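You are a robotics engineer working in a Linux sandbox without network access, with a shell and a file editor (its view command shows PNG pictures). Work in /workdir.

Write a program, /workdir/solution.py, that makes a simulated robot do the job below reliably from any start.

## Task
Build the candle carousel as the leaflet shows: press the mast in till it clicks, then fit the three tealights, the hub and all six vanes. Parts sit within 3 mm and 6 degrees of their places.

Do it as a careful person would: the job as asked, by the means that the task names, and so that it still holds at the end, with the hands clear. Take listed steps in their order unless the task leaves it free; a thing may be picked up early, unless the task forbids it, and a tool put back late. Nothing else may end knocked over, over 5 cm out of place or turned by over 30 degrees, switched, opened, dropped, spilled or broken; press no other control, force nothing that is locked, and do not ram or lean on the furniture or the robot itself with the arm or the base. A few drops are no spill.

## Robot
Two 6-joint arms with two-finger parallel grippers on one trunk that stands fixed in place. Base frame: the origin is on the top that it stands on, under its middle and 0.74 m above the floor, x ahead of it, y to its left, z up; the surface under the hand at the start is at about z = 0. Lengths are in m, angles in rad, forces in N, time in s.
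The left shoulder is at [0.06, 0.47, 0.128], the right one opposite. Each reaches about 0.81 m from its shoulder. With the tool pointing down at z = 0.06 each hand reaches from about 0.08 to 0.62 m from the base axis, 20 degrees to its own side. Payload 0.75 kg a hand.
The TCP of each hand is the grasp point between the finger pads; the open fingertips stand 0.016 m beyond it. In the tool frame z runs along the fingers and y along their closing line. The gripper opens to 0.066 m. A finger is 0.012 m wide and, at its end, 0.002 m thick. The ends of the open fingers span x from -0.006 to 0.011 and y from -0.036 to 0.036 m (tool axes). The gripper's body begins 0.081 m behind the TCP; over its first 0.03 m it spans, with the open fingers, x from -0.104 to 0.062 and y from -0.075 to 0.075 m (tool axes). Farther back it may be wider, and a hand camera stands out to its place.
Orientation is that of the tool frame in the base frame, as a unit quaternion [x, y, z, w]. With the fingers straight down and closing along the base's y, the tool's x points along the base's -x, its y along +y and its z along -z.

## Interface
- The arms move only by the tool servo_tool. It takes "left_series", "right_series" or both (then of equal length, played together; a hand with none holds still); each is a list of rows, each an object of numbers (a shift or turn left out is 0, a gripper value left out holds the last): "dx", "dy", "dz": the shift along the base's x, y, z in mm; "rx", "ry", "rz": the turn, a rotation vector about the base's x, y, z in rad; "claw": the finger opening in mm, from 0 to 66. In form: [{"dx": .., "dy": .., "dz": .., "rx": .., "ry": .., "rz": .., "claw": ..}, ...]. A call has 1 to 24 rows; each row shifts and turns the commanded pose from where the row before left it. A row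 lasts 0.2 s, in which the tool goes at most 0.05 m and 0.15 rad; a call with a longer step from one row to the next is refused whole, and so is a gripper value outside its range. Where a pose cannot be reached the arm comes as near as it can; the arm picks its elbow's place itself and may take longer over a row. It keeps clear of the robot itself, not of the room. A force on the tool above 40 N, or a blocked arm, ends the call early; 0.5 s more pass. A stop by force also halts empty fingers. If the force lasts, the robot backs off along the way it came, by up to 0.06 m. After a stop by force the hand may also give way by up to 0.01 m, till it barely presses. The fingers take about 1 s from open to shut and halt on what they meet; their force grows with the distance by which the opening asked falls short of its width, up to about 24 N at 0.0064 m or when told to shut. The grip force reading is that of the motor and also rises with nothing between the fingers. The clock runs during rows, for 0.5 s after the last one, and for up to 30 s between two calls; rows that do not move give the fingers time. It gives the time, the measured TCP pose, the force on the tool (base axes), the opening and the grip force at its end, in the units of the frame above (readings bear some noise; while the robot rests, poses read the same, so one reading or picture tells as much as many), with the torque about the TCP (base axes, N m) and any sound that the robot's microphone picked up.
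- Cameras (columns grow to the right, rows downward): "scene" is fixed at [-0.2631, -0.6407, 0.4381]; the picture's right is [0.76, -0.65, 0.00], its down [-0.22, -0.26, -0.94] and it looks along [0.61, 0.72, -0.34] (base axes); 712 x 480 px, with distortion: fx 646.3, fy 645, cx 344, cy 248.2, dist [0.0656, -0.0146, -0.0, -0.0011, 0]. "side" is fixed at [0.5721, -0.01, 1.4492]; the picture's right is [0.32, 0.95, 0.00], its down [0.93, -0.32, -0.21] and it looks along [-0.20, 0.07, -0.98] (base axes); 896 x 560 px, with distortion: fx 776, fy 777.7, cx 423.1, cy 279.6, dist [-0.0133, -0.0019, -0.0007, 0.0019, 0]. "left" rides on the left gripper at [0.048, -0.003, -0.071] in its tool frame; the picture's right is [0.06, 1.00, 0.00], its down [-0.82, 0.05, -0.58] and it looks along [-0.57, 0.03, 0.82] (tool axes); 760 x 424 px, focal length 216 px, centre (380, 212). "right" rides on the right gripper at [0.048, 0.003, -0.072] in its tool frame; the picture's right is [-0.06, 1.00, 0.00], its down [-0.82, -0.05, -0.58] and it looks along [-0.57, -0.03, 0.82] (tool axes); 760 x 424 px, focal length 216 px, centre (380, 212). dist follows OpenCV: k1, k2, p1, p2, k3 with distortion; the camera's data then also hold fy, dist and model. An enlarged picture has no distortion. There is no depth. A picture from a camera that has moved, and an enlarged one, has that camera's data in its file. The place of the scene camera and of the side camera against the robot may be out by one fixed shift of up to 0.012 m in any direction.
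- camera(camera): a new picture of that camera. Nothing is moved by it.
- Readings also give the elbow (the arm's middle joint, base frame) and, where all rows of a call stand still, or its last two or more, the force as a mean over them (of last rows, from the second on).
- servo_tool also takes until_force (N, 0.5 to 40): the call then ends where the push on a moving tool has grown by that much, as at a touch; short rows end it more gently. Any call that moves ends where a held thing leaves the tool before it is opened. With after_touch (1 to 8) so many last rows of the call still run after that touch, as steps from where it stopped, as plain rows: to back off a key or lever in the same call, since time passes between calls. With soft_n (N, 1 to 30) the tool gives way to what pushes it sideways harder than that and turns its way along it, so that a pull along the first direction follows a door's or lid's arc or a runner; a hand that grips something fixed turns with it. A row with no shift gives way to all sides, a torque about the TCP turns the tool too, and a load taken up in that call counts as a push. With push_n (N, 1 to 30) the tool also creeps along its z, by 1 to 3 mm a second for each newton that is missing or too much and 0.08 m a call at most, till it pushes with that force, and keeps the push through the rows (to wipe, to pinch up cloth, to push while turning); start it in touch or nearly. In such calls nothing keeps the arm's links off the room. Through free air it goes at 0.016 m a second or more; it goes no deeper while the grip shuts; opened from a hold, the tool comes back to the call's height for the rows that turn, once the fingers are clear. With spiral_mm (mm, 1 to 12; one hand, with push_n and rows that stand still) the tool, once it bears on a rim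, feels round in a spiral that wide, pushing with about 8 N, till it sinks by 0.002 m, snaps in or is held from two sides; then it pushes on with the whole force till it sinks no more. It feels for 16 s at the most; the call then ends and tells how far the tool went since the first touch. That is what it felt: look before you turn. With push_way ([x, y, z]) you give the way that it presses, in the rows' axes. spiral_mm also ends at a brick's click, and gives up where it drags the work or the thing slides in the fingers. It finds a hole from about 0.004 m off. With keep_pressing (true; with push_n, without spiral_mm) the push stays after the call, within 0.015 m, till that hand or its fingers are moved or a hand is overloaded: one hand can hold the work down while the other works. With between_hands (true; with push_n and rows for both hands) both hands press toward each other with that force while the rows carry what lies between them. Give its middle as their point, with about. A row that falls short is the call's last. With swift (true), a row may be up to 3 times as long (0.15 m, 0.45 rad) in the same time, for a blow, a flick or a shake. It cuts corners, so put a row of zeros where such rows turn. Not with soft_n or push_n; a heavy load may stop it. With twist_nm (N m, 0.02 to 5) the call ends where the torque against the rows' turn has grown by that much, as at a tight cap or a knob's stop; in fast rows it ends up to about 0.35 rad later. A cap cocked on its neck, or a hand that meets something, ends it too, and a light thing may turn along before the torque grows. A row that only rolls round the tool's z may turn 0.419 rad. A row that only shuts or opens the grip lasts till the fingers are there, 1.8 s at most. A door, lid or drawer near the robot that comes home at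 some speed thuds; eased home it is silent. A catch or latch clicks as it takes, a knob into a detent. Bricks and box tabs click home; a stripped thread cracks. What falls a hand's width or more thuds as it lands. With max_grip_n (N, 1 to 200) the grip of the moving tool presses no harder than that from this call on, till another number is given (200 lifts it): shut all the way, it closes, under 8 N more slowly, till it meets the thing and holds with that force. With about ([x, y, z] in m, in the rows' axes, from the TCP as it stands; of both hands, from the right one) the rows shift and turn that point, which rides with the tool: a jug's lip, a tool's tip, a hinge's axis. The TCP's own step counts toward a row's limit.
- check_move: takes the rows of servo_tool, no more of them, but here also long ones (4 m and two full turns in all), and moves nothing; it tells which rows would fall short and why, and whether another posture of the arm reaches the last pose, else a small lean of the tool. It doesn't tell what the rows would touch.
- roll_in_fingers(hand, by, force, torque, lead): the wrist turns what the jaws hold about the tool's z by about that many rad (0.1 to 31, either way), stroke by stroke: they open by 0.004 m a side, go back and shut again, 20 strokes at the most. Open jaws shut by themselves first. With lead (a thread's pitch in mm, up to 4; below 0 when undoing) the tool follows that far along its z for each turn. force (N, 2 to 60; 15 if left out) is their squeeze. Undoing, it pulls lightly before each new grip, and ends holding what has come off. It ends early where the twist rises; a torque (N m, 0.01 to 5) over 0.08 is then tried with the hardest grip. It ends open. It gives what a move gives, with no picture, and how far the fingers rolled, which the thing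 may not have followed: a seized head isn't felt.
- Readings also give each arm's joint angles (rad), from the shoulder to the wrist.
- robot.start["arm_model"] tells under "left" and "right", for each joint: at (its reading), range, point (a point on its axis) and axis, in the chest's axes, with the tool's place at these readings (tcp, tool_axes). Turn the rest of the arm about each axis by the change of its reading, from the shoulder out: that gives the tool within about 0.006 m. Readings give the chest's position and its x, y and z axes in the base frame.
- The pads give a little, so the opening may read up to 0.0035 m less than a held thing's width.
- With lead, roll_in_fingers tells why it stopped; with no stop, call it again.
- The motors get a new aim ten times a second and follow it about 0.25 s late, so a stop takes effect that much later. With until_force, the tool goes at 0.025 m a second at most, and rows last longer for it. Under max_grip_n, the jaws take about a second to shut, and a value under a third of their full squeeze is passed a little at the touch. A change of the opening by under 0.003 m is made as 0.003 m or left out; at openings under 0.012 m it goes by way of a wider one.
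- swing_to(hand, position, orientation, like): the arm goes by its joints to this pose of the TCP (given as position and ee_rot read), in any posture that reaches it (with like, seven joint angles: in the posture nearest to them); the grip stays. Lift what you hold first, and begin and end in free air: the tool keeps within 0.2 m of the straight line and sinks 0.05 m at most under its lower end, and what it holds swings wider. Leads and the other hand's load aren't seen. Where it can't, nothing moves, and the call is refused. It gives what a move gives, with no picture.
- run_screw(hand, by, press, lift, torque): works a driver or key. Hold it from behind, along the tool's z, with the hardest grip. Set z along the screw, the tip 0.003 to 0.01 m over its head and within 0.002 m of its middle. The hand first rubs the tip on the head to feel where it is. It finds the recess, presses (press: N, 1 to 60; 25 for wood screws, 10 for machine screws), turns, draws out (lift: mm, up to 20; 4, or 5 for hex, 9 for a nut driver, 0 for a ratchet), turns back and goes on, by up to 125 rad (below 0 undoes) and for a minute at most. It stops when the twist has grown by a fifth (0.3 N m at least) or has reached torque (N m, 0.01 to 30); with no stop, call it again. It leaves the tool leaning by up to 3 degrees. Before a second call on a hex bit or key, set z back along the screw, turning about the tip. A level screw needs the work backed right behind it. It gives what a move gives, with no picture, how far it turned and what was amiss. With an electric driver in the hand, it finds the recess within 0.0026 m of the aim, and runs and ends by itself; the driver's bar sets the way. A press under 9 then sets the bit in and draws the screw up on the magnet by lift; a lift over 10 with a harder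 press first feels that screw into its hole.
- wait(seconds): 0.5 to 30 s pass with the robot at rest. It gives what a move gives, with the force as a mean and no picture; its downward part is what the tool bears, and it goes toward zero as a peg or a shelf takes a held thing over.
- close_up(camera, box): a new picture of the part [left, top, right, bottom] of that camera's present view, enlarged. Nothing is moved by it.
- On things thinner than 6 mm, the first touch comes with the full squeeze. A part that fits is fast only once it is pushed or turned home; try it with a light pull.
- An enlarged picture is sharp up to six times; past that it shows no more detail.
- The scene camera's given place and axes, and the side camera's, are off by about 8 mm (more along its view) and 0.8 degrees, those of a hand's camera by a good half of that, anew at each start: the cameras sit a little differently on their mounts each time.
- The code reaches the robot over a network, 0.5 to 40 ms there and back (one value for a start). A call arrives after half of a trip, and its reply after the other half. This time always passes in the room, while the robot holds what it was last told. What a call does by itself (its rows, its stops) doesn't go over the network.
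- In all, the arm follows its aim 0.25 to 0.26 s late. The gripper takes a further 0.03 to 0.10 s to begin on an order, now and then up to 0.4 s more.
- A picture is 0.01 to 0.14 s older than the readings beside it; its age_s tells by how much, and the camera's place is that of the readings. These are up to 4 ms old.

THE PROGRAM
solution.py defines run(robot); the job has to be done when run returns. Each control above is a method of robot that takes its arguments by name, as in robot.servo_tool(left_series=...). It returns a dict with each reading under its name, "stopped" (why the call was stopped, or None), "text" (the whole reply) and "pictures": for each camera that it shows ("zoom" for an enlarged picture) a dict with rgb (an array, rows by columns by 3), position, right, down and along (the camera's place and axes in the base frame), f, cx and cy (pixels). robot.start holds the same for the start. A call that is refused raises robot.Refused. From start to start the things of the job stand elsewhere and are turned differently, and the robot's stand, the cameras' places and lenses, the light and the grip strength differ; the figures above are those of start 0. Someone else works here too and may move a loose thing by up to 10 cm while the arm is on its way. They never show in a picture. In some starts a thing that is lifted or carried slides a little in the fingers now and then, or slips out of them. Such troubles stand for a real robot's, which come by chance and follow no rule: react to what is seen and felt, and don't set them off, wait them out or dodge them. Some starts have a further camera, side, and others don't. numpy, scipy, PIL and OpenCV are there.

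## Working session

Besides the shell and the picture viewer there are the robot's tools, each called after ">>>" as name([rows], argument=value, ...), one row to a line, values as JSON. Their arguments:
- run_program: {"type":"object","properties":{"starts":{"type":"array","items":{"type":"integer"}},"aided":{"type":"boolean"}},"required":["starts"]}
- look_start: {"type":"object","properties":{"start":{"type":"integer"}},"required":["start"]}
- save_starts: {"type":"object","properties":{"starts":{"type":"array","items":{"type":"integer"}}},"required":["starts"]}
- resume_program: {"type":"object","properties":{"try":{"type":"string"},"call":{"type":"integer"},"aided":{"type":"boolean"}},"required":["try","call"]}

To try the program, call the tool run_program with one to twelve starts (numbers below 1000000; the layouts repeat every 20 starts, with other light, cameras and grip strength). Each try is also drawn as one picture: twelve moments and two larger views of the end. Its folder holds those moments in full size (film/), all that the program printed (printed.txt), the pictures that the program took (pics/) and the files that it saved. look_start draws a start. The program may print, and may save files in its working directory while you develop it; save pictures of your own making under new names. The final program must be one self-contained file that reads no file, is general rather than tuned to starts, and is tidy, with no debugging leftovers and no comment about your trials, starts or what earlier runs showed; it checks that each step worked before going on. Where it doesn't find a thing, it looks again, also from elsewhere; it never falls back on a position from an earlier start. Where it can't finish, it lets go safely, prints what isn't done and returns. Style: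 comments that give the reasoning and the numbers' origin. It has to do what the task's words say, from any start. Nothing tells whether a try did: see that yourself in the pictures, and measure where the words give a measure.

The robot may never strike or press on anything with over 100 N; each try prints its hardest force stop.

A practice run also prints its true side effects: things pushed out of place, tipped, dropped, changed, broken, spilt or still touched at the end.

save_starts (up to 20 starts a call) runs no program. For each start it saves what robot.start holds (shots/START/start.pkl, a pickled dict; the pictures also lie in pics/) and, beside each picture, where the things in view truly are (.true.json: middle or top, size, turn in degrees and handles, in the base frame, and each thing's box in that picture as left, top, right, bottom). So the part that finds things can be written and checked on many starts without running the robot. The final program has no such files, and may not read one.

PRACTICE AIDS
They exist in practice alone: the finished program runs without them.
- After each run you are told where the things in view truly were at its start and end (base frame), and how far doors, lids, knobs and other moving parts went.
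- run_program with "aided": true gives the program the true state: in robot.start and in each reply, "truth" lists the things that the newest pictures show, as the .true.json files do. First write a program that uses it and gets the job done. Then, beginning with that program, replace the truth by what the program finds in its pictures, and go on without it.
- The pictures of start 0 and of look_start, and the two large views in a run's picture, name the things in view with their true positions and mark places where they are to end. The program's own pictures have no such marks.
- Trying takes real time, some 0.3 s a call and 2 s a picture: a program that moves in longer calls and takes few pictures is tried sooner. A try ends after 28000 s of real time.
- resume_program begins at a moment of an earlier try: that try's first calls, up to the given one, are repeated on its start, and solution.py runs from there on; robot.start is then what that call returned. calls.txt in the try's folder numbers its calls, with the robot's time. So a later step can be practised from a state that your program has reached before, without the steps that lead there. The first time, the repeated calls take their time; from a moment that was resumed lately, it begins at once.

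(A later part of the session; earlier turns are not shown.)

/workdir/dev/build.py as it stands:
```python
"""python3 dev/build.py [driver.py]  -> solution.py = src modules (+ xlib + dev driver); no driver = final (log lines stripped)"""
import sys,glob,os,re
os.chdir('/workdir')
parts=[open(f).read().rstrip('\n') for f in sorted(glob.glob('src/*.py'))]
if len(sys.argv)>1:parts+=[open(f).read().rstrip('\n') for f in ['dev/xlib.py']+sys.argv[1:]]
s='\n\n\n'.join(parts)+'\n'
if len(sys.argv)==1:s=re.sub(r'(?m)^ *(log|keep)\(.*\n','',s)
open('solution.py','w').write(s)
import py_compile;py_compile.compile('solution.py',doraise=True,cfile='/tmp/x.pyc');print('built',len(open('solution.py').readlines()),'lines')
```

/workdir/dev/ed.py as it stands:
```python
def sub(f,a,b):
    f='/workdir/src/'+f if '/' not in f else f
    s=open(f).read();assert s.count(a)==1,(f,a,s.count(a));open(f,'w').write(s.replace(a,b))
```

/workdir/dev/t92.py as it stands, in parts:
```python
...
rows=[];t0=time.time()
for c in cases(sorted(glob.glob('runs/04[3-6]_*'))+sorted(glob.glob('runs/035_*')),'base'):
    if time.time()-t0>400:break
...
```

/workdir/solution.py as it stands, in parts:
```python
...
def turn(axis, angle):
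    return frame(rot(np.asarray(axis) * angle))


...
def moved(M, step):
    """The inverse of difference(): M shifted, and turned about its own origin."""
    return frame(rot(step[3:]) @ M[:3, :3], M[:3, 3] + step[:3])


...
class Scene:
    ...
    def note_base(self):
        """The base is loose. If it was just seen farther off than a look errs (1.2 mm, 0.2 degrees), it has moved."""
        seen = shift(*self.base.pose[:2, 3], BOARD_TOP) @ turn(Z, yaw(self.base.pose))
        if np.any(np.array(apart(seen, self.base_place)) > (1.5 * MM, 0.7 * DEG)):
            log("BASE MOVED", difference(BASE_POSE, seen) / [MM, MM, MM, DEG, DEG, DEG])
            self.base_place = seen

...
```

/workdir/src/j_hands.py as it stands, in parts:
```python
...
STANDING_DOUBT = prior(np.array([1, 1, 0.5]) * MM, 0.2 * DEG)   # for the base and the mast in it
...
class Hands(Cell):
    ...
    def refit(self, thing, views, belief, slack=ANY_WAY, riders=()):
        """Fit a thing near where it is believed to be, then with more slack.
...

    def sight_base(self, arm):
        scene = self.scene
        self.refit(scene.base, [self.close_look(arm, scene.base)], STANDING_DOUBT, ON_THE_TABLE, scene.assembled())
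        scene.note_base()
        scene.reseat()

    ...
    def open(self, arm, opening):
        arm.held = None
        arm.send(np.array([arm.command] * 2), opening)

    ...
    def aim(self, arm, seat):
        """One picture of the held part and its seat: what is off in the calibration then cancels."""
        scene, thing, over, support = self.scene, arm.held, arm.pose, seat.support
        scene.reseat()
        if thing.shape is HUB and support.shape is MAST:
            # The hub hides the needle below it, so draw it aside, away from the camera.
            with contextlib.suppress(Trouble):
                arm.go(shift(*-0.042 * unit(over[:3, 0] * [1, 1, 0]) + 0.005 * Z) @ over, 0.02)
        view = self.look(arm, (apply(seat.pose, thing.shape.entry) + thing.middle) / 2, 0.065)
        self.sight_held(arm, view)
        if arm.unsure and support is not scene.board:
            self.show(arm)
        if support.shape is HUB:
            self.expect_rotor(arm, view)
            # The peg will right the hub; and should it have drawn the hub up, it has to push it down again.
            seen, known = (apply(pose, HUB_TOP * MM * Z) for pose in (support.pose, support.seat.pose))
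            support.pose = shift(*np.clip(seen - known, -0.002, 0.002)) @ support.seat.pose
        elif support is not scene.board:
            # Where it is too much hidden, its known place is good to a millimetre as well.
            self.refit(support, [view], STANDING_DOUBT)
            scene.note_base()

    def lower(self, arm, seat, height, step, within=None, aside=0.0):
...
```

```bash
cd /workdir; sed -i "s#for c in cases(sorted(glob.glob('runs/04\[3-6\]_\*'))+sorted(glob.glob('runs/035_\*')),'base'):#for c in cases([d for d in sorted(glob.glob('runs/04[3-6]_*'))+sorted(glob.glob('runs/035_*')) if glob.glob(d+'/log.txt') and glob.glob(d+'/views/*')],'base'):#" dev/t92.py; timeout 500 python3 dev/t92.py
```

```text
045_start196 4 [0.0, 174.0, 0.27, -0.1, 0.14, 0.92, 0.25, -0.01, 0.1, 0.27, -0.1, 0.14, 0.92, 0.02, 1.37, 0.13]
045_start196 9 [0.0, 111.0, 0.62, -0.93, 0.15, 0.97, 0.11, -0.1, 0.12, 0.63, -0.93, 0.15, 0.97, 0.63, -0.93, 0.15]
045_start196 14 [1.0, 129.0, 0.35, -0.35, 0.3, 0.95, 0.25, -0.22, 0.14, 0.36, -0.32, 0.32, 0.95, 0.15, 1.8, 0.15]
045_start196 22 [2.0, 111.0, 1.89, 2.75, 0.23, 0.8, 0.39, 0.01, 0.15, 1.87, 2.8, 0.23, 0.81, 0.43, 1.94, 0.16]
045_start199 14 [1.0, 131.0, 0.46, -1.68, 0.31, 0.94, 0.21, 0.05, 0.17, 0.46, -1.68, 0.31, 0.94, 0.16, 1.95, 0.19]
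045_start199 22 [2.0, 119.0, 0.38, 0.35, 0.33, 0.85, 0.5, -0.06, 0.14, 0.38, 0.35, 0.33, 0.86, 0.55, 1.86, 0.14]
046_start202 4 [0.0, 204.0, 0.08, 0.02, 0.13, 0.96, 0.08, 0.02, 0.1, 0.08, 0.02, 0.13, 0.96, 0.21, 1.3, 0.14]
046_start202 13 [0.0, 118.0, 0.16, 0.71, 0.17, 0.92, 0.31, -0.02, 0.14, 0.16, 0.71, 0.17, 0.92, 0.51, 2.11, 0.13]
046_start202 21 [1.0, 141.0, 0.33, 0.9, 0.16, 0.82, 0.84, -0.0, 0.12, 0.33, 0.9, 0.16, 0.82, 0.95, 2.05, 0.15]
046_start202 29 [2.0, 123.0, 0.35, -2.12, 0.25, 0.89, 0.35, -2.12, 0.25, 0.34, -2.04, 0.25, 0.89, 0.34, -2.04, 0.25]
046_start202 33 [2.0, 112.0, 0.47, -1.67, 0.29, 0.95, 0.36, 0.02, 0.17, 0.96, 0.79, 0.27, 0.9, 0.33, 1.94, 0.17]
046_start202 37 [2.0, 111.0, 0.47, -1.69, 0.28, 0.9, 0.47, -1.69, 0.28, 3.39, 4.59, 0.45, 0.9, 3.39, 4.59, 0.45]
046_start202 41 [3.0, 218.0, 0.31, 0.21, 0.23, 0.83, 0.5, 0.02, 0.17, 0.63, 1.53, 0.2, 0.86, 0.63, 1.93, 0.14]
046_start203 4 [0.0, 192.0, 0.13, -0.01, 0.14, 0.94, 0.14, 0.01, 0.1, 0.13, -0.01, 0.14, 0.94, 0.15, 1.38, 0.13]
046_start203 8 [0.0, 185.0, 0.08, -0.05, 0.14, 0.95, 0.11, -0.01, 0.1, 0.08, -0.05, 0.14, 0.95, 0.38, 1.22, 0.13]
046_start203 14 [0.0, 122.0, 0.69, 0.66, 0.19, 0.93, 0.27, -0.01, 0.12, 0.69, 0.66, 0.19, 0.93, 0.75, 1.55, 0.15]
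046_start203 19 [1.0, 137.0, 0.36, 0.31, 0.25, 0.88, 0.46, -0.02, 0.14, 0.31, 0.59, 0.23, 0.89, 0.57, 1.89, 0.17]
046_start203 24 [2.0, 136.0, 1.04, 0.81, 0.2, 0.98, 0.32, -0.07, 0.17, 0.94, 1.22, 0.23, 0.93, 0.31, 1.98, 0.15]
046_start204 9 [0.0, 117.0, 0.4, -0.2, 0.27, 0.93, 0.55, -0.01, 0.14, 0.52, 0.0, 0.27, 0.97, 1.31, 1.47, 0.15]
046_start204 14 [1.0, 118.0, 0.81, -1.9, 0.24, 0.89, 0.62, -0.02, 0.14, 0.81, -1.87, 0.24, 0.9, 0.81, -1.87, 0.24]
046_start204 22 [2.0, 111.0, 0.96, 2.11, 0.35, 0.87, 0.77, 0.1, 0.14, 0.96, 2.19, 0.34, 0.87, 0.89, 1.99, 0.16]
046_start205 24 [1.0, 124.0, 0.56, -1.57, 0.39, 0.91, 0.28, 0.03, 0.17, 0.57, -1.3, 0.42, 0.91, 0.27, 1.97, 0.17]
046_start205 35 [2.0, 130.0, 0.8, 0.48, 0.19, 0.85, 0.31, -0.01, 0.13, 1.03, -0.11, 0.17, 0.87, 0.24, 1.93, 0.14]
046_start206 17 [0.0, 122.0, 0.35, 0.15, 0.32, 0.97, 0.43, 0.03, 0.15, 0.34, 0.15, 0.32, 0.97, 0.47, 1.98, 0.18]
046_start206 33 [2.0, 118.0, 1.28, 1.79, 0.29, 0.84, 0.76, -0.01, 0.16, 1.27, 1.76, 0.29, 0.83, 0.77, 1.97, 0.16]
046_start207 11 [0.0, 140.0, 0.29, -0.02, 0.15, 0.95, 0.3, -0.04, 0.11, 0.29, -0.03, 0.15, 0.96, 0.24, 1.41, 0.16]
046_start207 21 [1.0, 129.0, 0.38, 0.25, 0.25, 0.93, 0.49, -0.05, 0.18, 0.4, 0.23, 0.25, 0.93, 0.78, 1.86, 0.17]
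046_start207 29 [2.0, 112.0, 0.56, 1.35, 0.33, 0.89, 0.26, 0.03, 0.19, 0.56, 1.35, 0.33, 0.89, 0.51, 1.89, 0.17]
046_start207 39 [2.0, 142.0, 0.81, -1.18, 0.22, 0.9, 0.83, 0.04, 0.15, 0.8, -1.17, 0.22, 0.89, 0.95, 1.95, 0.18]
046_start208 10 [0.0, 138.0, 0.53, 0.41, 0.22, 0.93, 0.27, -0.03, 0.14, 0.53, 0.42, 0.22, 0.93, 0.84, 1.31, 0.14]
046_start208 15 [1.0, 116.0, 1.06, -1.49, 0.24, 0.91, 0.91, 0.08, 0.13, 1.06, -1.49, 0.25, 0.91, 1.06, -1.49, 0.25]
046_start208 23 [2.0, 128.0, 0.95, 2.53, 0.2, 0.86, 0.3, 0.05, 0.15, 0.4, 2.07, 0.25, 0.88, 0.35, 2.02, 0.15]
046_start216 4 [0.0, 200.0, 0.21, -0.01, 0.13, 0.92, 0.23, 0.07, 0.1, 0.21, -0.01, 0.13, 0.92, 0.27, 1.28, 0.13]
046_start216 9 [0.0, 123.0, 0.44, -0.87, 0.15, 0.93, 0.22, -0.05, 0.12, 0.44, -0.87, 0.15, 0.93, 0.44, -0.87, 0.15]
046_start216 16 [0.0, 139.0, 0.46, -0.03, 0.31, 0.94, 0.43, -0.05, 0.15, 0.46, -0.03, 0.31, 0.94, 0.26, 2.16, 0.16]
046_start216 21 [1.0, 117.0, 0.76, 0.14, 0.21, 0.97, 0.63, -0.25, 0.15, 0.76, 0.14, 0.21, 0.97, 0.87, 1.89, 0.15]
046_start216 29 [2.0, 118.0, 0.99, 1.21, 0.25, 0.8, 0.22, -0.02, 0.16, 0.89, 2.11, 0.22, 0.88, 0.28, 1.95, 0.16]
035_start146 4 [0.0, 177.0, 0.4, -0.01, 0.14, 0.93, 0.41, 0.0, 0.1, 0.4, -0.01, 0.14, 0.93, 0.39, 1.43, 0.13]
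035_start146 9 [0.0, 122.0, 0.73, -0.08, 0.32, 0.95, 0.62, 0.03, 0.15, 0.72, -0.08, 0.33, 0.95, 0.25, 1.35, 0.16]
035_start146 21 [2.0, 110.0, 0.47, 1.76, 0.33, 0.88, 0.34, 0.02, 0.16, 0.49, 1.7, 0.34, 0.89, 0.37, 1.91, 0.16]
035_start147 9 [0.0, 139.0, 0.51, 0.1, 0.18, 0.94, 0.5, 0.07, 0.12, 0.51, 0.1, 0.18, 0.94, 0.22, 1.33, 0.15]
035_start147 15 [1.0, 139.0, 0.56, -0.21, 0.44, 0.91, 0.58, -0.02, 0.17, 0.58, 1.38, 0.37, 0.88, 0.73, 1.92, 0.15]
035_start147 23 [2.0, 118.0, 0.6, 2.11, 0.31, 0.9, 0.48, 0.04, 0.15, 0.59, 2.09, 0.32, 0.9, 0.52, 1.94, 0.16]
035_start148 15 [1.0, 118.0, 0.62, -2.0, 0.25, 0.92, 0.42, -0.03, 0.14, 0.62, -1.99, 0.25, 0.92, 0.62, -1.99, 0.25]
035_start148 23 [2.0, 122.0, 0.68, 1.86, 0.23, 0.93, 0.57, 0.03, 0.14, 0.68, 1.86, 0.23, 0.93, 0.64, 1.94, 0.14]
035_start149 4 [0.0, 196.0, 0.25, -0.13, 0.14, 0.95, 0.2, -0.06, 0.1, 0.25, -0.13, 0.14, 0.95, 0.3, 1.38, 0.13]
035_start149 9 [0.0, 131.0, 0.26, -0.0, 0.31, 0.95, 0.32, -0.0, 0.15, 0.26, -0.0, 0.31, 0.95, 0.4, 2.01, 0.18]
035_start149 19 [2.0, 117.0, 1.81, 2.48, 0.34, 0.84, 0.25, 0.0, 0.16, 1.53, 2.14, 0.29, 0.86, 0.31, 1.98, 0.16]
035_start150 12 [0.0, 169.0, 0.37, 0.18, 0.18, 0.95, 0.38, 0.09, 0.12, 0.38, 0.21, 0.17, 0.95, 0.59, 1.17, 0.14]
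035_start150 18 [0.0, 111.0, 0.77, -0.81, 0.17, 0.96, 0.23, 0.05, 0.12, 0.77, -0.8, 0.17, 0.96, 0.77, -0.8, 0.17]
035_start150 23 [1.0, 136.0, 0.49, 0.64, 0.17, 0.93, 0.19, 0.06, 0.13, 0.49, 0.64, 0.17, 0.93, 0.11, 2.0, 0.17]
035_start150 31 [2.0, 123.0, 0.68, 1.94, 0.23, 0.92, 0.52, 0.1, 0.14, 0.68, 1.94, 0.23, 0.92, 0.63, 1.98, 0.14]
035_start151 10 [0.0, 120.0, 0.77, 0.91, 0.15, 0.94, 0.25, 0.06, 0.11, 0.77, 0.91, 0.15, 0.95, 0.26, 2.03, 0.13]
035_start151 16 [1.0, 125.0, 0.57, 0.03, 0.32, 0.96, 0.46, -0.05, 0.14, 0.58, 0.04, 0.32, 0.96, 1.2, 1.39, 0.15]
035_start151 22 [2.0, 126.0, 0.72, -2.01, 0.3, 0.91, 0.45, 0.02, 0.18, 0.74, -1.8, 0.31, 0.9, 0.54, 1.95, 0.18]
035_start152 9 [0.0, 138.0, 0.33, -0.03, 0.17, 0.93, 0.28, 0.01, 0.12, 0.33, -0.03, 0.17, 0.93, 0.36, 2.09, 0.16]
035_start152 25 [2.0, 120.0, 1.27, 2.16, 0.2, 0.82, 0.33, 0.05, 0.14, 1.26, 2.16, 0.2, 0.82, 0.36, 1.97, 0.14]
035_start153 13 [0.0, 128.0, 0.62, 0.41, 0.21, 0.96, 0.31, -0.05, 0.15, 0.62, 0.41, 0.21, 0.96, 0.89, 1.36, 0.14]
035_start153 26 [2.0, 130.0, 0.04, 1.81, 0.3, 0.96, 0.13, 0.02, 0.16, 0.09, 1.94, 0.3, 0.96, 0.09, 1.92, 0.16]
035_start154 14 [1.0, 136.0, 0.89, -0.87, 0.21, 0.94, 0.77, -0.0, 0.14, 0.89, -0.87, 0.21, 0.94, 0.73, 1.95, 0.18]
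035_start154 22 [2.0, 129.0, 0.62, -0.8, 0.25, 0.93, 0.41, 0.01, 0.16, 0.63, -0.79, 0.25, 0.94, 0.42, 2.01, 0.18]
035_start155 14 [1.0, 127.0, 0.17, -0.16, 0.45, 0.92, 0.23, 0.05, 0.17, 0.19, 0.05, 0.44, 0.91, 0.26, 1.95, 0.16]
035_start155 23 [2.0, 116.0, 0.65, 1.91, 0.26, 0.91, 0.5, -0.01, 0.14, 0.65, 1.91, 0.26, 0.91, 0.58, 1.91, 0.14]
035_start156 4 [0.0, 199.0, 0.12, -0.06, 0.13, 0.93, 0.17, 0.0, 0.1, 0.12, -0.06, 0.13, 0.93, 0.39, 1.17, 0.14]
035_start156 9 [0.0, 126.0, 0.79, -0.89, 0.16, 0.9, 0.25, -0.08, 0.12, 1.27, 1.78, 0.17, 0.81, 0.43, 2.04, 0.18]
035_start156 14 [1.0, 121.0, 0.33, -0.25, 0.35, 0.97, 0.44, -0.17, 0.15, 0.34, -0.25, 0.35, 0.97, 0.71, 1.8, 0.18]
035_start156 22 [2.0, 122.0, 0.88, 1.12, 0.22, 0.78, 0.19, -0.02, 0.16, 0.61, 0.99, 0.2, 0.79, 0.3, 1.91, 0.15]
035_start157 15 [1.0, 122.0, 0.46, 0.13, 0.27, 0.93, 0.57, -0.07, 0.14, 0.46, 0.13, 0.27, 0.93, 0.83, 1.44, 0.15]
035_start157 23 [2.0, 113.0, 1.13, -2.15, 0.3, 0.88, 0.89, 0.01, 0.17, 1.12, -2.13, 0.3, 0.87, 1.12, -2.13, 0.3]
105
10 [  0.   114.2    0.16   0.03   0.08   0.85   0.17   0.01   0.07   0.16   0.02   0.08   0.86   0.16   0.07   0.08]
50 [  1.   129.     0.51   0.31   0.2    0.93   0.34   0.05   0.14   0.53   0.34   0.2    0.93   0.47   1.41   0.15]
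90 [  2.   226.     0.96   1.93   0.32   0.96   0.75   0.14   0.17   1.     1.97   0.32   0.97   0.89   2.01   0.22]
99 [  3.   246.52   1.79   2.52   0.44   0.98   0.92   1.64   0.24   1.86   2.78   0.44   0.98   1.31   2.16   0.32]
```

```bash
cd /workdir; python3 - <<'EOF'
exec(open('/workdir/dev/ed.py').read())
sub('j_hands.py','''            self.refit(support, [view], STANDING_DOUBT)
            scene.note_base()
''','''            self.refit(support, [view], STANDING_DOUBT)
''')
sub('j_hands.py','''    def sight_base(self, arm):
        scene = self.scene
''','''    def sight_base(self, arm):
        """See whether the base has moved. It takes an empty hand: a held part hides the pockets that show its turn."""
        scene = self.scene
''')
EOF
python3 dev/build.py; python3 dev/lint.py; md5sum solution.py; cp solution.py dev/final_0925.py; rm -rf dev/src_0925; cp -r src dev/src_0925; diff dev/final_0725.py solution.py; du -sh runs; df -h /workdir | tail -1
```

```text
built 3050 lines
unused def run 3044
long []
bb1bc31d6be86598f1acb49d3a3c8454  solution.py
1110a1111
>         self.base_place = BASE_POSE
1132a1134,1137
>     def assembled(self):
>         """What stands on the base, each part after the one that bears it."""
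>         return self.seated("mast") + self.seated("tealight") + self.rotor()
> 
1135,1136c1140,1141
<         self.base.pose = BASE_POSE
<         for part in self.seated("mast") + self.seated("tealight") + self.rotor():
---
>         self.base.pose = self.base_place
>         for part in self.assembled():
1138a1144,1152
>     def note_base(self):
>         """The base is loose. If it was just seen farther off than a look errs (1.2 mm, 0.2 degrees), it has moved."""
>         seen = shift(*self.base.pose[:2, 3], BOARD_TOP) @ turn(Z, yaw(self.base.pose))
>         if np.any(np.array(apart(seen, self.base_place)) > (1.5 * MM, 0.7 * DEG)):
>             self.base_place = seen
> 
>     def about_mast(self, angle):
>         return self.base_place @ turn(Z, angle) @ inverse(self.base_place)
> 
1348c1362
<         in_pocket = np.any([np.linalg.norm(points[..., :2] - (BASE_POSE @ pocket)[:2, 3], axis=-1) < 0.024
---
>         in_pocket = np.any([np.linalg.norm(points[..., :2] - (scene.base.pose @ pocket)[:2, 3], axis=-1) < 0.024
1992,1995d2005
< def about_mast(angle):
<     return BASE_POSE @ turn(Z, angle) @ inverse(BASE_POSE)
< 
< 
2013c2023
<             spin = about_mast(reach.seat.spin)
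---
>             spin = scene.about_mast(reach.seat.spin)
2180c2190
<         tools = np.array([about_mast(spin) @ tool for spin in spins])
---
>         tools = np.array([self.scene.about_mast(spin) @ tool for spin in spins])
2207a2218
> STANDING_DOUBT = prior(np.array([1, 1, 0.5]) * MM, 0.2 * DEG)   # for the base and the mast in it
2354a2366,2372
>     def sight_base(self, arm):
>         """See whether the base has moved. It takes an empty hand: a held part hides the pockets that show its turn."""
>         scene = self.scene
>         self.refit(scene.base, [self.close_look(arm, scene.base)], STANDING_DOUBT, ON_THE_TABLE, scene.assembled())
>         scene.note_base()
>         scene.reseat()
> 
2361c2379
<         trial = [Thing(t.name, t.shape, about_mast(spin) @ t.pose) for t in rotor]
---
>         trial = [Thing(t.name, t.shape, self.scene.about_mast(spin) @ t.pose) for t in rotor]
2385c2403
<                     if not any(is_missing(view, about_mast(trial) @ vane.pose, others) for vane in vanes)]
---
>                     if not any(is_missing(view, scene.about_mast(trial) @ vane.pose, others) for vane in vanes)]
2516c2534
<             self.refit(support, [view], prior(np.array([1, 1, 0.5]) * MM, 0.2 * DEG))
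---
>             self.refit(support, [view], STANDING_DOUBT)
2576a2595,2598
>         # With a deep grip the fingertips may have come down on the base, and would drag it along as they open.
>         fingers = hand_things(arm)[0]
>         if self.scene.floor_gap(apply(fingers.pose, fingers.shape.corners)).min() < LEAST_GAP:
>             arm.go(shift(z=0.003) @ arm.pose, 0.003)
2622a2645,2646
>             elif again:                 # perhaps it is the base that is out of place
>                 self.sight_base(views[-1].arm)
2895c2919
<                        np.linalg.norm(points[:, :2] - BASE_POSE[:2, 3], axis=1).min() - BASE_RADIUS * MM)
---
>                        np.linalg.norm(points[:, :2] - scene.base.pose[:2, 3], axis=1).min() - BASE_RADIUS * MM)
17G	runs
/dev/vda        252G   19G   63G  23% /
```

```bash
cd /workdir; grep -n "def look" -A38 src/h_cell.py; grep -n "\.sits(" src/*.py; grep -c "refit base" runs/046*/log.txt
```

```text
89:    def look(self, arm, at=None, radius=0.0):
90-        """A picture from the hand's camera; given a ball (m), an enlarged one of just that."""
91-        if at is None:
92-            picture = self.robot.camera(camera=arm.side)["pictures"][arm.side]
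93-            arm.casts += filter(None, [colour_cast(picture["rgb"])])
94-        else:
95-            whole = self.robot.start["pictures"][arm.side]
96-            size = np.array(whole["rgb"].shape[1::-1])
97-            x, y, depth = apply(inverse(arm.pose @ arm.calibration.mount), at)
98-            depth = max(depth, 0.02)
99-            # Enlarged pictures gain detail up to six times.
100-            half = size / 2 * np.clip(2 * whole["f"] * radius / depth / size[1], 1 / 6, 1)
101-            middle = np.clip(whole["f"] * np.array([x, y]) / depth + [whole["cx"], whole["cy"]], half, size - half)
102-            box_px = np.r_[middle - half, middle + half].round().astype(int).tolist()
103-            picture = self.robot.close_up(camera=arm.side, box=box_px)["pictures"]["zoom"]
104-        return self.view_of(arm, picture)
105-
106-    def view_of(self, arm, picture):
107-        view = View(picture, arm.pose @ arm.calibration.mount, np.median(arm.casts or [(0, 0)], axis=0))
108-        view.arm, view.read_angles = arm, arm.read_angles
109-        view.blockers = [hand_things(a)[0] for a in self.arms] + hand_things(arm.other)[1:]
110-        return view
111-
112-    def in_view(self, arm, thing):
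113-        """Whether a hand's camera would show a thing well from where it is."""
114-        view = self.view_of(arm, self.robot.start["pictures"][arm.side])
115-        points = apply(thing.pose, thing.shape.outposts())
116-        pixels, depth = view.project(points)
117-        seen = view.inside(pixels, depth, 20) & view.unhidden(points, [t for t in self.scene.things if t is not thing])
118-        return np.linalg.norm(view.pose[:3, 3] - thing.middle) < 0.27 and seen.mean() > 0.55
119-
120-    def viewpoint(self, arm, thing, back, lean=(0, 45), unlike=()):
121-        """Angles from which the hand's camera sees a thing well, from a direction unlike some others."""
122-        at = thing.middle
123-        R = np.array([rot(tip * DEG * heading(azimuth)) @ DOWN @ rot(spin * DEG * Z)
124-                      for tip in range(lean[0], lean[1] + 1, 15) for azimuth in range(0, 360, 30)
125-                      for spin in range(0, 360, 45)])
126-        tools = np.tile(np.eye(4), (len(R), 1, 1))
127-        tools[:, :3, :3], tools[:, :3, 3] = R, at - back * R[:, :, 2]
src/k_job.py:197:                part.doubtful = not self.sits(arm, part)
src/k_job.py:205:            part.doubtful = not self.sits(arm, part)
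runs/046_start202/log.txt:7
runs/046_start203/log.txt:6
runs/046_start204/log.txt:4
runs/046_start205/log.txt:5
runs/046_start206/log.txt:8
runs/046_start207/log.txt:7
runs/046_start208/log.txt:4
runs/046_start216/log.txt:6
```

>>> run_program(starts=[217,218,219,220,221,222,223,224,225,226,227,228])

```text
start 217: the program ran to its end; ended at 597 s after 397 calls; force stops 0; side effects: none; picture: runs/047_start217/film.png
truly, at the start (base frame, m): red heart tealight middle [0.248, 0.265, 0.021], turned 141.0 degrees; red heart tealight middle [0.264, 0.36, 0.021], turned 72.0 degrees; red heart tealight middle [0.153, 0.243, 0.018], turned 89.0 degrees; fan hub middle [0.327, 0.253, 0.026], turned -90.0 degrees; petal vane middle [0.11, -0.003, 0.011], turned 154.0 degrees; petal vane middle [0.308, -0.196, 0.029], turned -90.0 degrees; petal vane middle [0.454, 0.111, 0.019], turned -92.0 degrees; petal vane middle [0.199, -0.335, 0.019], turned 142.0 degrees; petal vane middle [0.387, -0.287, 0.03], turned 17.0 degrees; petal vane middle [0.407, -0.394, 0.014], turned -148.0 degrees; brass mast middle [0.393, 0.13, 0.088], turned -90.0 degrees; carousel base middle [0.313, -0.02, 0.019], turned -90.0 degrees; teal work board middle [0.323, -0.02, 0.014], turned -90.0 degrees; candle carousel leaflet middle [0.59, -0.02, 0.133], turned -90.0 degrees
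truly, at the end (base frame, m): red heart tealight middle [0.264, -0.021, 0.035], turned -90.0 degrees; red heart tealight middle [0.338, -0.062, 0.035], turned 30.0 degrees; red heart tealight middle [0.338, 0.022, 0.035], turned 151.0 degrees; fan hub middle [0.313, -0.02, 0.161], turned 85.0 degrees; petal vane middle [0.363, -0.055, 0.161], turned -35.0 degrees; petal vane middle [0.308, -0.082, 0.161], turned -95.0 degrees; petal vane middle [0.257, -0.046, 0.161], turned -155.0 degrees; petal vane middle [0.263, 0.015, 0.161], turned 145.0 degrees; petal vane middle [0.318, 0.041, 0.161], turned 85.0 degrees; petal vane middle [0.369, 0.005, 0.161], turned 25.0 degrees; brass mast middle [0.313, -0.02, 0.09], turned -32.0 degrees

start 218: the program ran to its end; ended at 790 s after 493 calls; force stops 0; side effects: none; picture: runs/047_start218/film.png
truly, at the start (base frame, m): red heart tealight middle [0.241, -0.042, 0.021], turned 110.0 degrees; red heart tealight middle [0.279, 0.146, 0.021], turned -112.0 degrees; red heart tealight middle [0.22, 0.252, 0.021], turned 146.0 degrees; fan hub middle [0.431, 0.258, 0.026], turned -77.0 degrees; petal vane middle [0.167, -0.214, 0.01], turned 138.0 degrees; petal vane middle [0.489, -0.094, 0.019], turned 56.0 degrees; petal vane middle [0.432, -0.227, 0.02], turned -34.0 degrees; petal vane middle [0.206, -0.126, 0.012], turned -15.0 degrees; petal vane middle [0.485, -0.353, 0.018], turned 82.0 degrees; petal vane middle [0.38, -0.388, 0.015], turned 62.0 degrees; brass mast middle [0.443, 0.13, 0.088], turned -90.0 degrees; carousel base middle [0.363, -0.02, 0.019], turned -90.0 degrees; teal work board middle [0.373, -0.02, 0.014], turned -90.0 degrees; candle carousel leaflet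 middle [0.64, -0.02, 0.133], turned -90.0 degrees
truly, at the end (base frame, m): red heart tealight middle [0.314, -0.019, 0.035], turned -90.0 degrees; red heart tealight middle [0.388, 0.024, 0.035], turned 150.0 degrees; red heart tealight middle [0.39, -0.063, 0.035], turned 30.0 degrees; fan hub middle [0.363, -0.02, 0.161], turned -148.0 degrees; petal vane middle [0.309, 0.008, 0.161], turned 152.0 degrees; petal vane middle [0.366, -0.082, 0.161], turned -88.0 degrees; petal vane middle [0.311, -0.053, 0.161], turned -148.0 degrees; petal vane middle [0.418, -0.049, 0.161], turned -28.0 degrees; petal vane middle [0.415, 0.013, 0.161], turned 32.0 degrees; petal vane middle [0.36, 0.041, 0.161], turned 93.0 degrees; brass mast middle [0.363, -0.02, 0.09], turned -86.0 degrees

start 219: the program ran to its end; ended at 657 s after 430 calls; force stops 0; side effects: none; picture: runs/047_start219/film.png
truly, at the start (base frame, m): red heart tealight middle [0.208, 0.091, 0.02], turned 26.0 degrees; red heart tealight middle [0.287, 0.144, 0.021], turned -167.0 degrees; red heart tealight middle [0.199, 0.238, 0.017], turned 114.0 degrees; fan hub middle [0.43, 0.249, 0.026], turned -99.0 degrees; petal vane middle [0.266, -0.17, 0.017], turned -103.0 degrees; petal vane middle [0.349, -0.173, 0.029], turned -107.0 degrees; petal vane middle [0.477, -0.199, 0.019], turned -120.0 degrees; petal vane middle [0.269, -0.333, 0.018], turned 15.0 degrees; petal vane middle [0.358, -0.321, 0.029], turned -90.0 degrees; petal vane middle [0.454, -0.343, 0.019], turned 78.0 degrees; brass mast middle [0.443, 0.13, 0.088], turned -90.0 degrees; carousel base middle [0.363, -0.02, 0.019], turned -90.0 degrees; teal work board middle [0.373, -0.02,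 0.014], turned -90.0 degrees; candle carousel leaflet middle [0.648, 0.026, 0.133], turned -90.0 degrees
truly, at the end (base frame, m): red heart tealight middle [0.388, 0.023, 0.035], turned 150.0 degrees; red heart tealight middle [0.313, -0.019, 0.035], turned -90.0 degrees; red heart tealight middle [0.388, -0.063, 0.035], turned 30.0 degrees; fan hub middle [0.363, -0.02, 0.161], turned 158.0 degrees; petal vane middle [0.412, 0.017, 0.161], turned 38.0 degrees; petal vane middle [0.42, -0.043, 0.161], turned -22.0 degrees; petal vane middle [0.314, -0.058, 0.161], turned -142.0 degrees; petal vane middle [0.371, -0.081, 0.161], turned -82.0 degrees; petal vane middle [0.306, 0.003, 0.161], turned 158.0 degrees; petal vane middle [0.355, 0.041, 0.161], turned 98.0 degrees; brass mast middle [0.363, -0.02, 0.09], turned -85.0 degrees

start 220: the program ran to its end; ended at 615 s after 441 calls; force stops 0; side effects: none; picture: runs/047_start220/film.png
truly, at the start (base frame, m): red heart tealight middle [0.29, 0.49, 0.017], turned 129.0 degrees; red heart tealight middle [0.232, 0.226, 0.021], turned 48.0 degrees; red heart tealight middle [0.199, 0.149, 0.017], turned -110.0 degrees; fan hub middle [0.359, 0.306, 0.026], turned -102.0 degrees; petal vane middle [0.206, -0.236, 0.01], turned 68.0 degrees; petal vane middle [0.348, -0.06, 0.029], turned 125.0 degrees; petal vane middle [0.451, -0.108, 0.019], turned -10.0 degrees; petal vane middle [0.21, -0.087, 0.015], turned 51.0 degrees; petal vane middle [0.341, -0.219, 0.02], turned 69.0 degrees; petal vane middle [0.521, -0.233, 0.015], turned 122.0 degrees; brass mast middle [0.443, 0.23, 0.088], turned -90.0 degrees; carousel base middle [0.363, 0.08, 0.019], turned -90.0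 degrees; teal work board middle [0.373, 0.08, 0.014], turned -90.0 degrees; candle carousel leaflet middle [0.64, 0.08, 0.133], turned -90.0 degrees
truly, at the end (base frame, m): red heart tealight middle [0.388, 0.038, 0.035], turned 31.0 degrees; red heart tealight middle [0.387, 0.123, 0.035], turned 150.0 degrees; red heart tealight middle [0.313, 0.081, 0.035], turned -90.0 degrees; fan hub middle [0.363, 0.08, 0.161], turned 36.0 degrees; petal vane middle [0.413, 0.116, 0.161], turned 36.0 degrees; petal vane middle [0.313, 0.044, 0.161], turned -144.0 degrees; petal vane middle [0.357, 0.141, 0.161], turned 96.0 degrees; petal vane middle [0.307, 0.105, 0.161], turned 156.0 degrees; petal vane middle [0.419, 0.055, 0.161], turned -24.0 degrees; petal vane middle [0.369, 0.019, 0.161], turned -84.0 degrees; brass mast middle [0.363, 0.08, 0.09], turned 177.0 degrees; carousel base middle [0.363, 0.08, 0.019], turned -90.0 degrees; teal work board middle [0.373, 0.08, 0.014], turned -90.0 degrees

start 221: the program ran to its end; ended at 593 s after 407 calls; force stops 0; side effects: none; picture: runs/047_start221/film.png
truly, at the start (base frame, m): red heart tealight middle [0.302, 0.048, 0.021], turned 91.0 degrees; red heart tealight middle [0.238, 0.001, 0.021], turned -115.0 degrees; red heart tealight middle [0.242, -0.088, 0.021], turned 30.0 degrees; fan hub middle [0.345, 0.26, 0.026], turned 160.0 degrees; petal vane middle [0.193, -0.364, 0.01], turned 52.0 degrees; petal vane middle [0.358, -0.245, 0.029], turned -90.0 degrees; petal vane middle [0.396, -0.207, 0.02], turned -81.0 degrees; petal vane middle [0.171, -0.18, 0.011], turned -47.0 degrees; petal vane middle [0.385, -0.407, 0.016], turned -47.0 degrees; petal vane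 middle [0.521, -0.351, 0.022], turned -132.0 degrees; brass mast middle [0.443, 0.08, 0.088], turned -90.0 degrees; carousel base middle [0.363, -0.07, 0.019], turned -90.0 degrees; teal work board middle [0.373, -0.07, 0.014], turned -90.0 degrees
truly, at the end (base frame, m): red heart tealight middle [0.388, -0.027, 0.035], turned 150.0 degrees; red heart tealight middle [0.313, -0.07, 0.035], turned -88.0 degrees; red heart tealight middle [0.388, -0.114, 0.035], turned 30.0 degrees; fan hub middle [0.363, -0.07, 0.161], turned -25.0 degrees; petal vane middle [0.358, -0.009, 0.161], turned 95.0 degrees; petal vane middle [0.413, -0.035, 0.161], turned 35.0 degrees; petal vane middle [0.369, -0.132, 0.161], turned -85.0 degrees; petal vane middle [0.313, -0.105, 0.161], turned -145.0 degrees; petal vane middle [0.419, -0.096, 0.161], turned -25.0 degrees; petal vane middle [0.308, -0.044, 0.161], turned 155.0 degrees; brass mast middle [0.363, -0.07, 0.09], turned -56.0 degrees; carousel base middle [0.363, -0.07, 0.019], turned -90.0 degrees

start 222: the program ran to its end; ended at 696 s after 430 calls; force stops 0; side effects: none; picture: runs/047_start222/film.png
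truly, at the start (base frame, m): red heart tealight middle [0.093, 0.033, 0.012], turned -94.0 degrees; red heart tealight middle [0.033, 0.107, 0.012], turned -35.0 degrees; red heart tealight middle [0.204, 0.353, 0.021], turned -122.0 degrees; fan hub middle [0.347, 0.36, 0.026], turned 68.0 degrees; petal vane middle [0.236, -0.35, 0.018], turned -19.0 degrees; petal vane middle [0.434, 0.105, 0.019], turned 53.0 degrees; petal vane middle [0.436, -0.138, 0.019], turned -117.0 degrees; petal vane middle [0.285, -0.249, 0.023], turned 24.0 degrees; petal vane middle [0.393, -0.25, 0.022], turned 177.0 degrees; petal vane middle [0.388, -0.359, 0.023], turned 146.0 degrees; brass mast middle [0.393, 0.18, 0.088], turned -90.0 degrees; carousel base middle [0.313, 0.03, 0.019], turned -90.0 degrees; teal work board middle [0.323, 0.03, 0.014], turned -90.0 degrees; candle carousel leaflet middle [0.59, 0.03, 0.133], turned -90.0 degrees
truly, at the end (base frame, m): red heart tealight middle [0.338, -0.012, 0.035], turned 30.0 degrees; red heart tealight middle [0.264, 0.031, 0.035], turned -90.0 degrees; red heart tealight middle [0.338, 0.074, 0.035], turned 151.0 degrees; fan hub middle [0.313, 0.03, 0.161], turned -149.0 degrees; petal vane middle [0.365, 0.062, 0.161], turned 31.0 degrees; petal vane middle [0.259, 0.059, 0.161], turned 151.0 degrees; petal vane middle [0.312, 0.091, 0.161], turned 91.0 degrees; petal vane middle [0.314, -0.031, 0.161], turned -89.0 degrees; petal vane middle [0.26, -0.002, 0.161], turned -149.0 degrees; petal vane middle [0.367, 0.0, 0.161], turned -29.0 degrees; brass mast middle [0.313, 0.03, 0.09], turned -4.0 degrees

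start 223: the program ran to its end; ended at 668 s after 437 calls; force stops 0; side effects: none; picture: runs/047_start223/film.png
truly, at the start (base frame, m): red heart tealight middle [0.15, 0.007, 0.012], turned 154.0 degrees; red heart tealight middle [0.232, 0.376, 0.021], turned 95.0 degrees; red heart tealight middle [0.231, 0.086, 0.021], turned 177.0 degrees; fan hub middle [0.391, 0.353, 0.026], turned 135.0 degrees; petal vane middle [0.185, 0.153, 0.01], turned 77.0 degrees; petal vane middle [0.347, -0.116, 0.019], turned 81.0 degrees; petal vane middle [0.504, -0.011, 0.019], turned -104.0 degrees; petal vane middle [0.236, -0.368, 0.014], turned -161.0 degrees; petal vane middle [0.344, -0.325, 0.019], turned -108.0 degrees; petal vane middle [0.467, -0.297, 0.018], turned -151.0 degrees; brass mast middle [0.443, 0.18, 0.088], turned -90.0 degrees; carousel base middle [0.363, 0.03, 0.019], turned -90.0 degrees; teal work board middle [0.373, 0.03, 0.014], turned -90.0 degrees; candle carousel leaflet middle [0.642, 0.046, 0.133], turned -89.0 degrees
truly, at the end (base frame, m): red heart tealight middle [0.387, -0.012, 0.035], turned 30.0 degrees; red heart tealight middle [0.388, 0.073, 0.035], turned 151.0 degrees; red heart tealight middle [0.314, 0.029, 0.035], turned -90.0 degrees; fan hub middle [0.363, 0.03, 0.161], turned -19.0 degrees; petal vane middle [0.375, -0.03, 0.161], turned -79.0 degrees; petal vane middle [0.351, 0.09, 0.161], turned 101.0 degrees; petal vane middle [0.421, 0.01, 0.161], turned -19.0 degrees; petal vane middle [0.409, 0.07, 0.161], turned 41.0 degrees; petal vane middle [0.305, 0.05, 0.161], turned 161.0 degrees; petal vane middle [0.316, -0.01, 0.161], turned -139.0 degrees; brass mast middle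 [0.363, 0.03, 0.09], turned 147.0 degrees

start 224: the program ran to its end; ended at 629 s after 390 calls; force stops 0; side effects: none; picture: runs/047_start224/film.png
truly, at the start (base frame, m): red heart tealight middle [0.234, -0.031, 0.021], turned -115.0 degrees; red heart tealight middle [0.165, 0.166, 0.012], turned -52.0 degrees; red heart tealight middle [0.266, 0.356, 0.021], turned 12.0 degrees; fan hub middle [0.436, 0.206, 0.026], turned 144.0 degrees; petal vane middle [0.279, -0.211, 0.02], turned 86.0 degrees; petal vane middle [0.358, -0.196, 0.029], turned -90.0 degrees; petal vane middle [0.445, -0.177, 0.022], turned 143.0 degrees; petal vane middle [0.281, -0.352, 0.019], turned -17.0 degrees; petal vane middle [0.358, -0.321, 0.029], turned -90.0 degrees; petal vane middle [0.502, -0.337, 0.019], turned -58.0 degrees; brass mast middle [0.443, 0.13, 0.088], turned -90.0 degrees; carousel base middle [0.363, -0.02, 0.019], turned -90.0 degrees; teal work board middle [0.373, -0.02, 0.014], turned -90.0 degrees; candle carousel leaflet middle [0.643, -0.037, 0.133], turned -90.0 degrees
truly, at the end (base frame, m): red heart tealight middle [0.313, -0.021, 0.035], turned -90.0 degrees; red heart tealight middle [0.389, 0.022, 0.035], turned 150.0 degrees; red heart tealight middle [0.389, -0.063, 0.035], turned 30.0 degrees; fan hub middle [0.363, -0.02, 0.161], turned 91.0 degrees; petal vane middle [0.364, -0.082, 0.161], turned -89.0 degrees; petal vane middle [0.31, -0.052, 0.161], turned -149.0 degrees; petal vane middle [0.416, 0.011, 0.161], turned 31.0 degrees; petal vane middle [0.417, -0.05, 0.161], turned -29.0 degrees; petal vane middle [0.362, 0.041, 0.161], turned 91.0 degrees; petal vane middle [0.309, 0.01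, 0.161], turned 151.0 degrees; brass mast middle [0.363, -0.02, 0.09], turned -86.0 degrees

start 225: the program ran to its end; ended at 813 s after 510 calls; force stops 0; side effects: none; picture: runs/047_start225/film.png
truly, at the start (base frame, m): red heart tealight middle [0.197, 0.273, 0.021], turned 55.0 degrees; red heart tealight middle [0.142, 0.183, 0.015], turned -53.0 degrees; red heart tealight middle [0.255, 0.344, 0.021], turned 113.0 degrees; fan hub middle [0.435, 0.229, 0.026], turned 116.0 degrees; petal vane middle [0.125, -0.002, 0.013], turned 146.0 degrees; petal vane middle [0.309, -0.191, 0.021], turned 143.0 degrees; petal vane middle [0.431, -0.174, 0.019], turned -134.0 degrees; petal vane middle [0.104, -0.239, 0.011], turned 64.0 degrees; petal vane middle [0.294, -0.416, 0.014], turned -160.0 degrees; petal vane middle [0.403, -0.328, 0.016], turned 17.0 degrees; brass mast middle [0.393, 0.13, 0.088], turned -90.0 degrees; carousel base middle [0.313, -0.02, 0.019], turned -90.0 degrees; teal work board middle [0.323, -0.02, 0.014], turned -90.0 degrees; candle carousel leaflet middle [0.595, -0.033, 0.133], turned -89.0 degrees
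truly, at the end (base frame, m): red heart tealight middle [0.263, -0.021, 0.035], turned -90.0 degrees; red heart tealight middle [0.337, 0.023, 0.035], turned 151.0 degrees; red heart tealight middle [0.339, -0.063, 0.035], turned 30.0 degrees; fan hub middle [0.313, -0.02, 0.161], turned -31.0 degrees; petal vane middle [0.312, -0.082, 0.161], turned -91.0 degrees; petal vane middle [0.366, -0.052, 0.161], turned -31.0 degrees; petal vane middle [0.26, 0.012, 0.161], turned 149.0 degrees; petal vane middle [0.314, 0.041, 0.161], turned 89.0 degrees; petal vane middle [0.259, -0.05, 0.161], turned -151.0 degrees; petal vane middle [0.367, 0.009, 0.161], turned 29.0 degrees; brass mast middle [0.313, -0.02, 0.09], turned -33.0 degrees

start 226: the program ran to its end; ended at 547 s after 358 calls; force stops 0; side effects: none; picture: runs/047_start226/film.png
truly, at the start (base frame, m): red heart tealight middle [0.312, 0.403, 0.021], turned -160.0 degrees; red heart tealight middle [0.113, 0.245, 0.012], turned 101.0 degrees; red heart tealight middle [0.227, 0.192, 0.021], turned -19.0 degrees; fan hub middle [0.375, 0.311, 0.026], turned -174.0 degrees; petal vane middle [0.203, 0.047, 0.008], turned -88.0 degrees; petal vane middle [0.358, -0.095, 0.029], turned -90.0 degrees; petal vane middle [0.543, -0.061, 0.017], turned -85.0 degrees; petal vane middle [0.225, -0.232, 0.018], turned -10.0 degrees; petal vane middle [0.409, -0.221, 0.023], turned -147.0 degrees; petal vane middle [0.544, -0.197, 0.01], turned -105.0 degrees; brass mast middle [0.443, 0.23, 0.088], turned -90.0 degrees; carousel base middle [0.363, 0.08, 0.019], turned -90.0 degrees; teal work board middle [0.373, 0.08, 0.014], turned -90.0 degrees; candle carousel leaflet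 middle [0.645, 0.097, 0.133], turned -90.0 degrees
truly, at the end (base frame, m): red heart tealight middle [0.389, 0.036, 0.035], turned 30.0 degrees; red heart tealight middle [0.387, 0.124, 0.035], turned 151.0 degrees; red heart tealight middle [0.313, 0.08, 0.035], turned -91.0 degrees; fan hub middle [0.363, 0.08, 0.161], turned -22.0 degrees; petal vane middle [0.354, 0.141, 0.161], turned 98.0 degrees; petal vane middle [0.315, 0.042, 0.161], turned -142.0 degrees; petal vane middle [0.42, 0.058, 0.161], turned -22.0 degrees; petal vane middle [0.411, 0.118, 0.161], turned 38.0 degrees; petal vane middle [0.372, 0.019, 0.161], turned -82.0 degrees; petal vane middle [0.306, 0.103, 0.161], turned 158.0 degrees; brass mast middle [0.363, 0.08, 0.09], turned 148.0 degrees; carousel base middle [0.363, 0.08, 0.019], turned -90.0 degrees

start 227: the program ran to its end; ended at 605 s after 394 calls; force stops 0; side effects: none; picture: runs/047_start227/film.png
truly, at the start (base frame, m): red heart tealight middle [0.144, -0.078, 0.012], turned -174.0 degrees; red heart tealight middle [0.199, 0.052, 0.017], turned 73.0 degrees; red heart tealight middle [0.275, 0.324, 0.021], turned 37.0 degrees; fan hub middle [0.424, 0.323, 0.026], turned 48.0 degrees; petal vane middle [0.278, -0.197, 0.017], turned -23.0 degrees; petal vane middle [0.358, -0.195, 0.029], turned -90.0 degrees; petal vane middle [0.437, -0.149, 0.03], turned 25.0 degrees; petal vane middle [0.206, -0.297, 0.012], turned 1.0 degrees; petal vane middle [0.543, -0.357, 0.01], turned -117.0 degrees; petal vane middle [0.387, -0.326, 0.019], turned 161.0 degrees; brass mast middle [0.443, 0.13, 0.088], turned -90.0 degrees; carousel base middle [0.363, -0.02, 0.019], turned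 -90.0 degrees; teal work board middle [0.373, -0.02, 0.014], turned -90.0 degrees; candle carousel leaflet middle [0.649, -0.04, 0.133], turned -89.0 degrees
truly, at the end (base frame, m): red heart tealight middle [0.388, -0.063, 0.035], turned 30.0 degrees; red heart tealight middle [0.389, 0.023, 0.035], turned 150.0 degrees; red heart tealight middle [0.312, -0.02, 0.035], turned -90.0 degrees; fan hub middle [0.363, -0.02, 0.161], turned -84.0 degrees; petal vane middle [0.307, 0.005, 0.161], turned 156.0 degrees; petal vane middle [0.413, 0.016, 0.161], turned 36.0 degrees; petal vane middle [0.419, -0.045, 0.161], turned -24.0 degrees; petal vane middle [0.37, -0.081, 0.161], turned -84.0 degrees; petal vane middle [0.357, 0.041, 0.161], turned 96.0 degrees; petal vane middle [0.313, -0.056, 0.161], turned -144.0 degrees; brass mast middle [0.363, -0.02, 0.09], turned -88.0 degrees

start 228: the program ran to its end; ended at 740 s after 445 calls; force stops 0; side effects: none; picture: runs/047_start228/film.png
truly, at the start (base frame, m): red heart tealight middle [0.312, 0.23, 0.021], turned 159.0 degrees; red heart tealight middle [0.207, 0.019, 0.019], turned 103.0 degrees; red heart tealight middle [0.22, 0.192, 0.021], turned -121.0 degrees; fan hub middle [0.37, 0.357, 0.026], turned 119.0 degrees; petal vane middle [0.191, -0.265, 0.007], turned -111.0 degrees; petal vane middle [0.358, -0.196, 0.029], turned -90.0 degrees; petal vane middle [0.434, -0.174, 0.03], turned 168.0 degrees; petal vane middle [0.191, -0.123, 0.014], turned 148.0 degrees; petal vane middle [0.506, -0.296, 0.018], turned 90.0 degrees; petal vane middle [0.417, -0.376, 0.018], turned -141.0 degrees; brass mast middle [0.443, 0.13, 0.088], turned -90.0 degrees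; carousel base middle [0.363, -0.02, 0.019], turned -90.0 degrees; teal work board middle [0.373, -0.02, 0.014], turned -90.0 degrees; candle carousel leaflet middle [0.64, -0.02, 0.133], turned -90.0 degrees
truly, at the end (base frame, m): red heart tealight middle [0.389, 0.023, 0.035], turned 150.0 degrees; red heart tealight middle [0.312, -0.019, 0.035], turned -90.0 degrees; red heart tealight middle [0.388, -0.063, 0.035], turned 32.0 degrees; fan hub middle [0.363, -0.02, 0.161], turned -88.0 degrees; petal vane middle [0.417, -0.049, 0.161], turned -28.0 degrees; petal vane middle [0.365, -0.081, 0.161], turned -88.0 degrees; petal vane middle [0.311, -0.053, 0.161], turned -148.0 degrees; petal vane middle [0.415, 0.013, 0.161], turned 32.0 degrees; petal vane middle [0.36, 0.041, 0.161], turned 92.0 degrees; petal vane middle [0.308, 0.008, 0.161], turned 152.0 degrees; brass mast middle [0.363, -0.02, 0.09], turned -87.0 degrees
```

```bash
cd /workdir; for d in runs/047_*; do echo "$d: $(cat $d/printed.txt | head -5)"; done; md5sum solution.py runs/047_start217/solution.py
```

```text
runs/047_start217: 
runs/047_start218: 
runs/047_start219: 
runs/047_start220: 
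runs/047_start221: 
runs/047_start222: 
runs/047_start223: 
runs/047_start224: 
runs/047_start225: 
runs/047_start226: 
runs/047_start227: 
runs/047_start228: 
bb1bc31d6be86598f1acb49d3a3c8454  solution.py
bb1bc31d6be86598f1acb49d3a3c8454  runs/047_start217/solution.py
```

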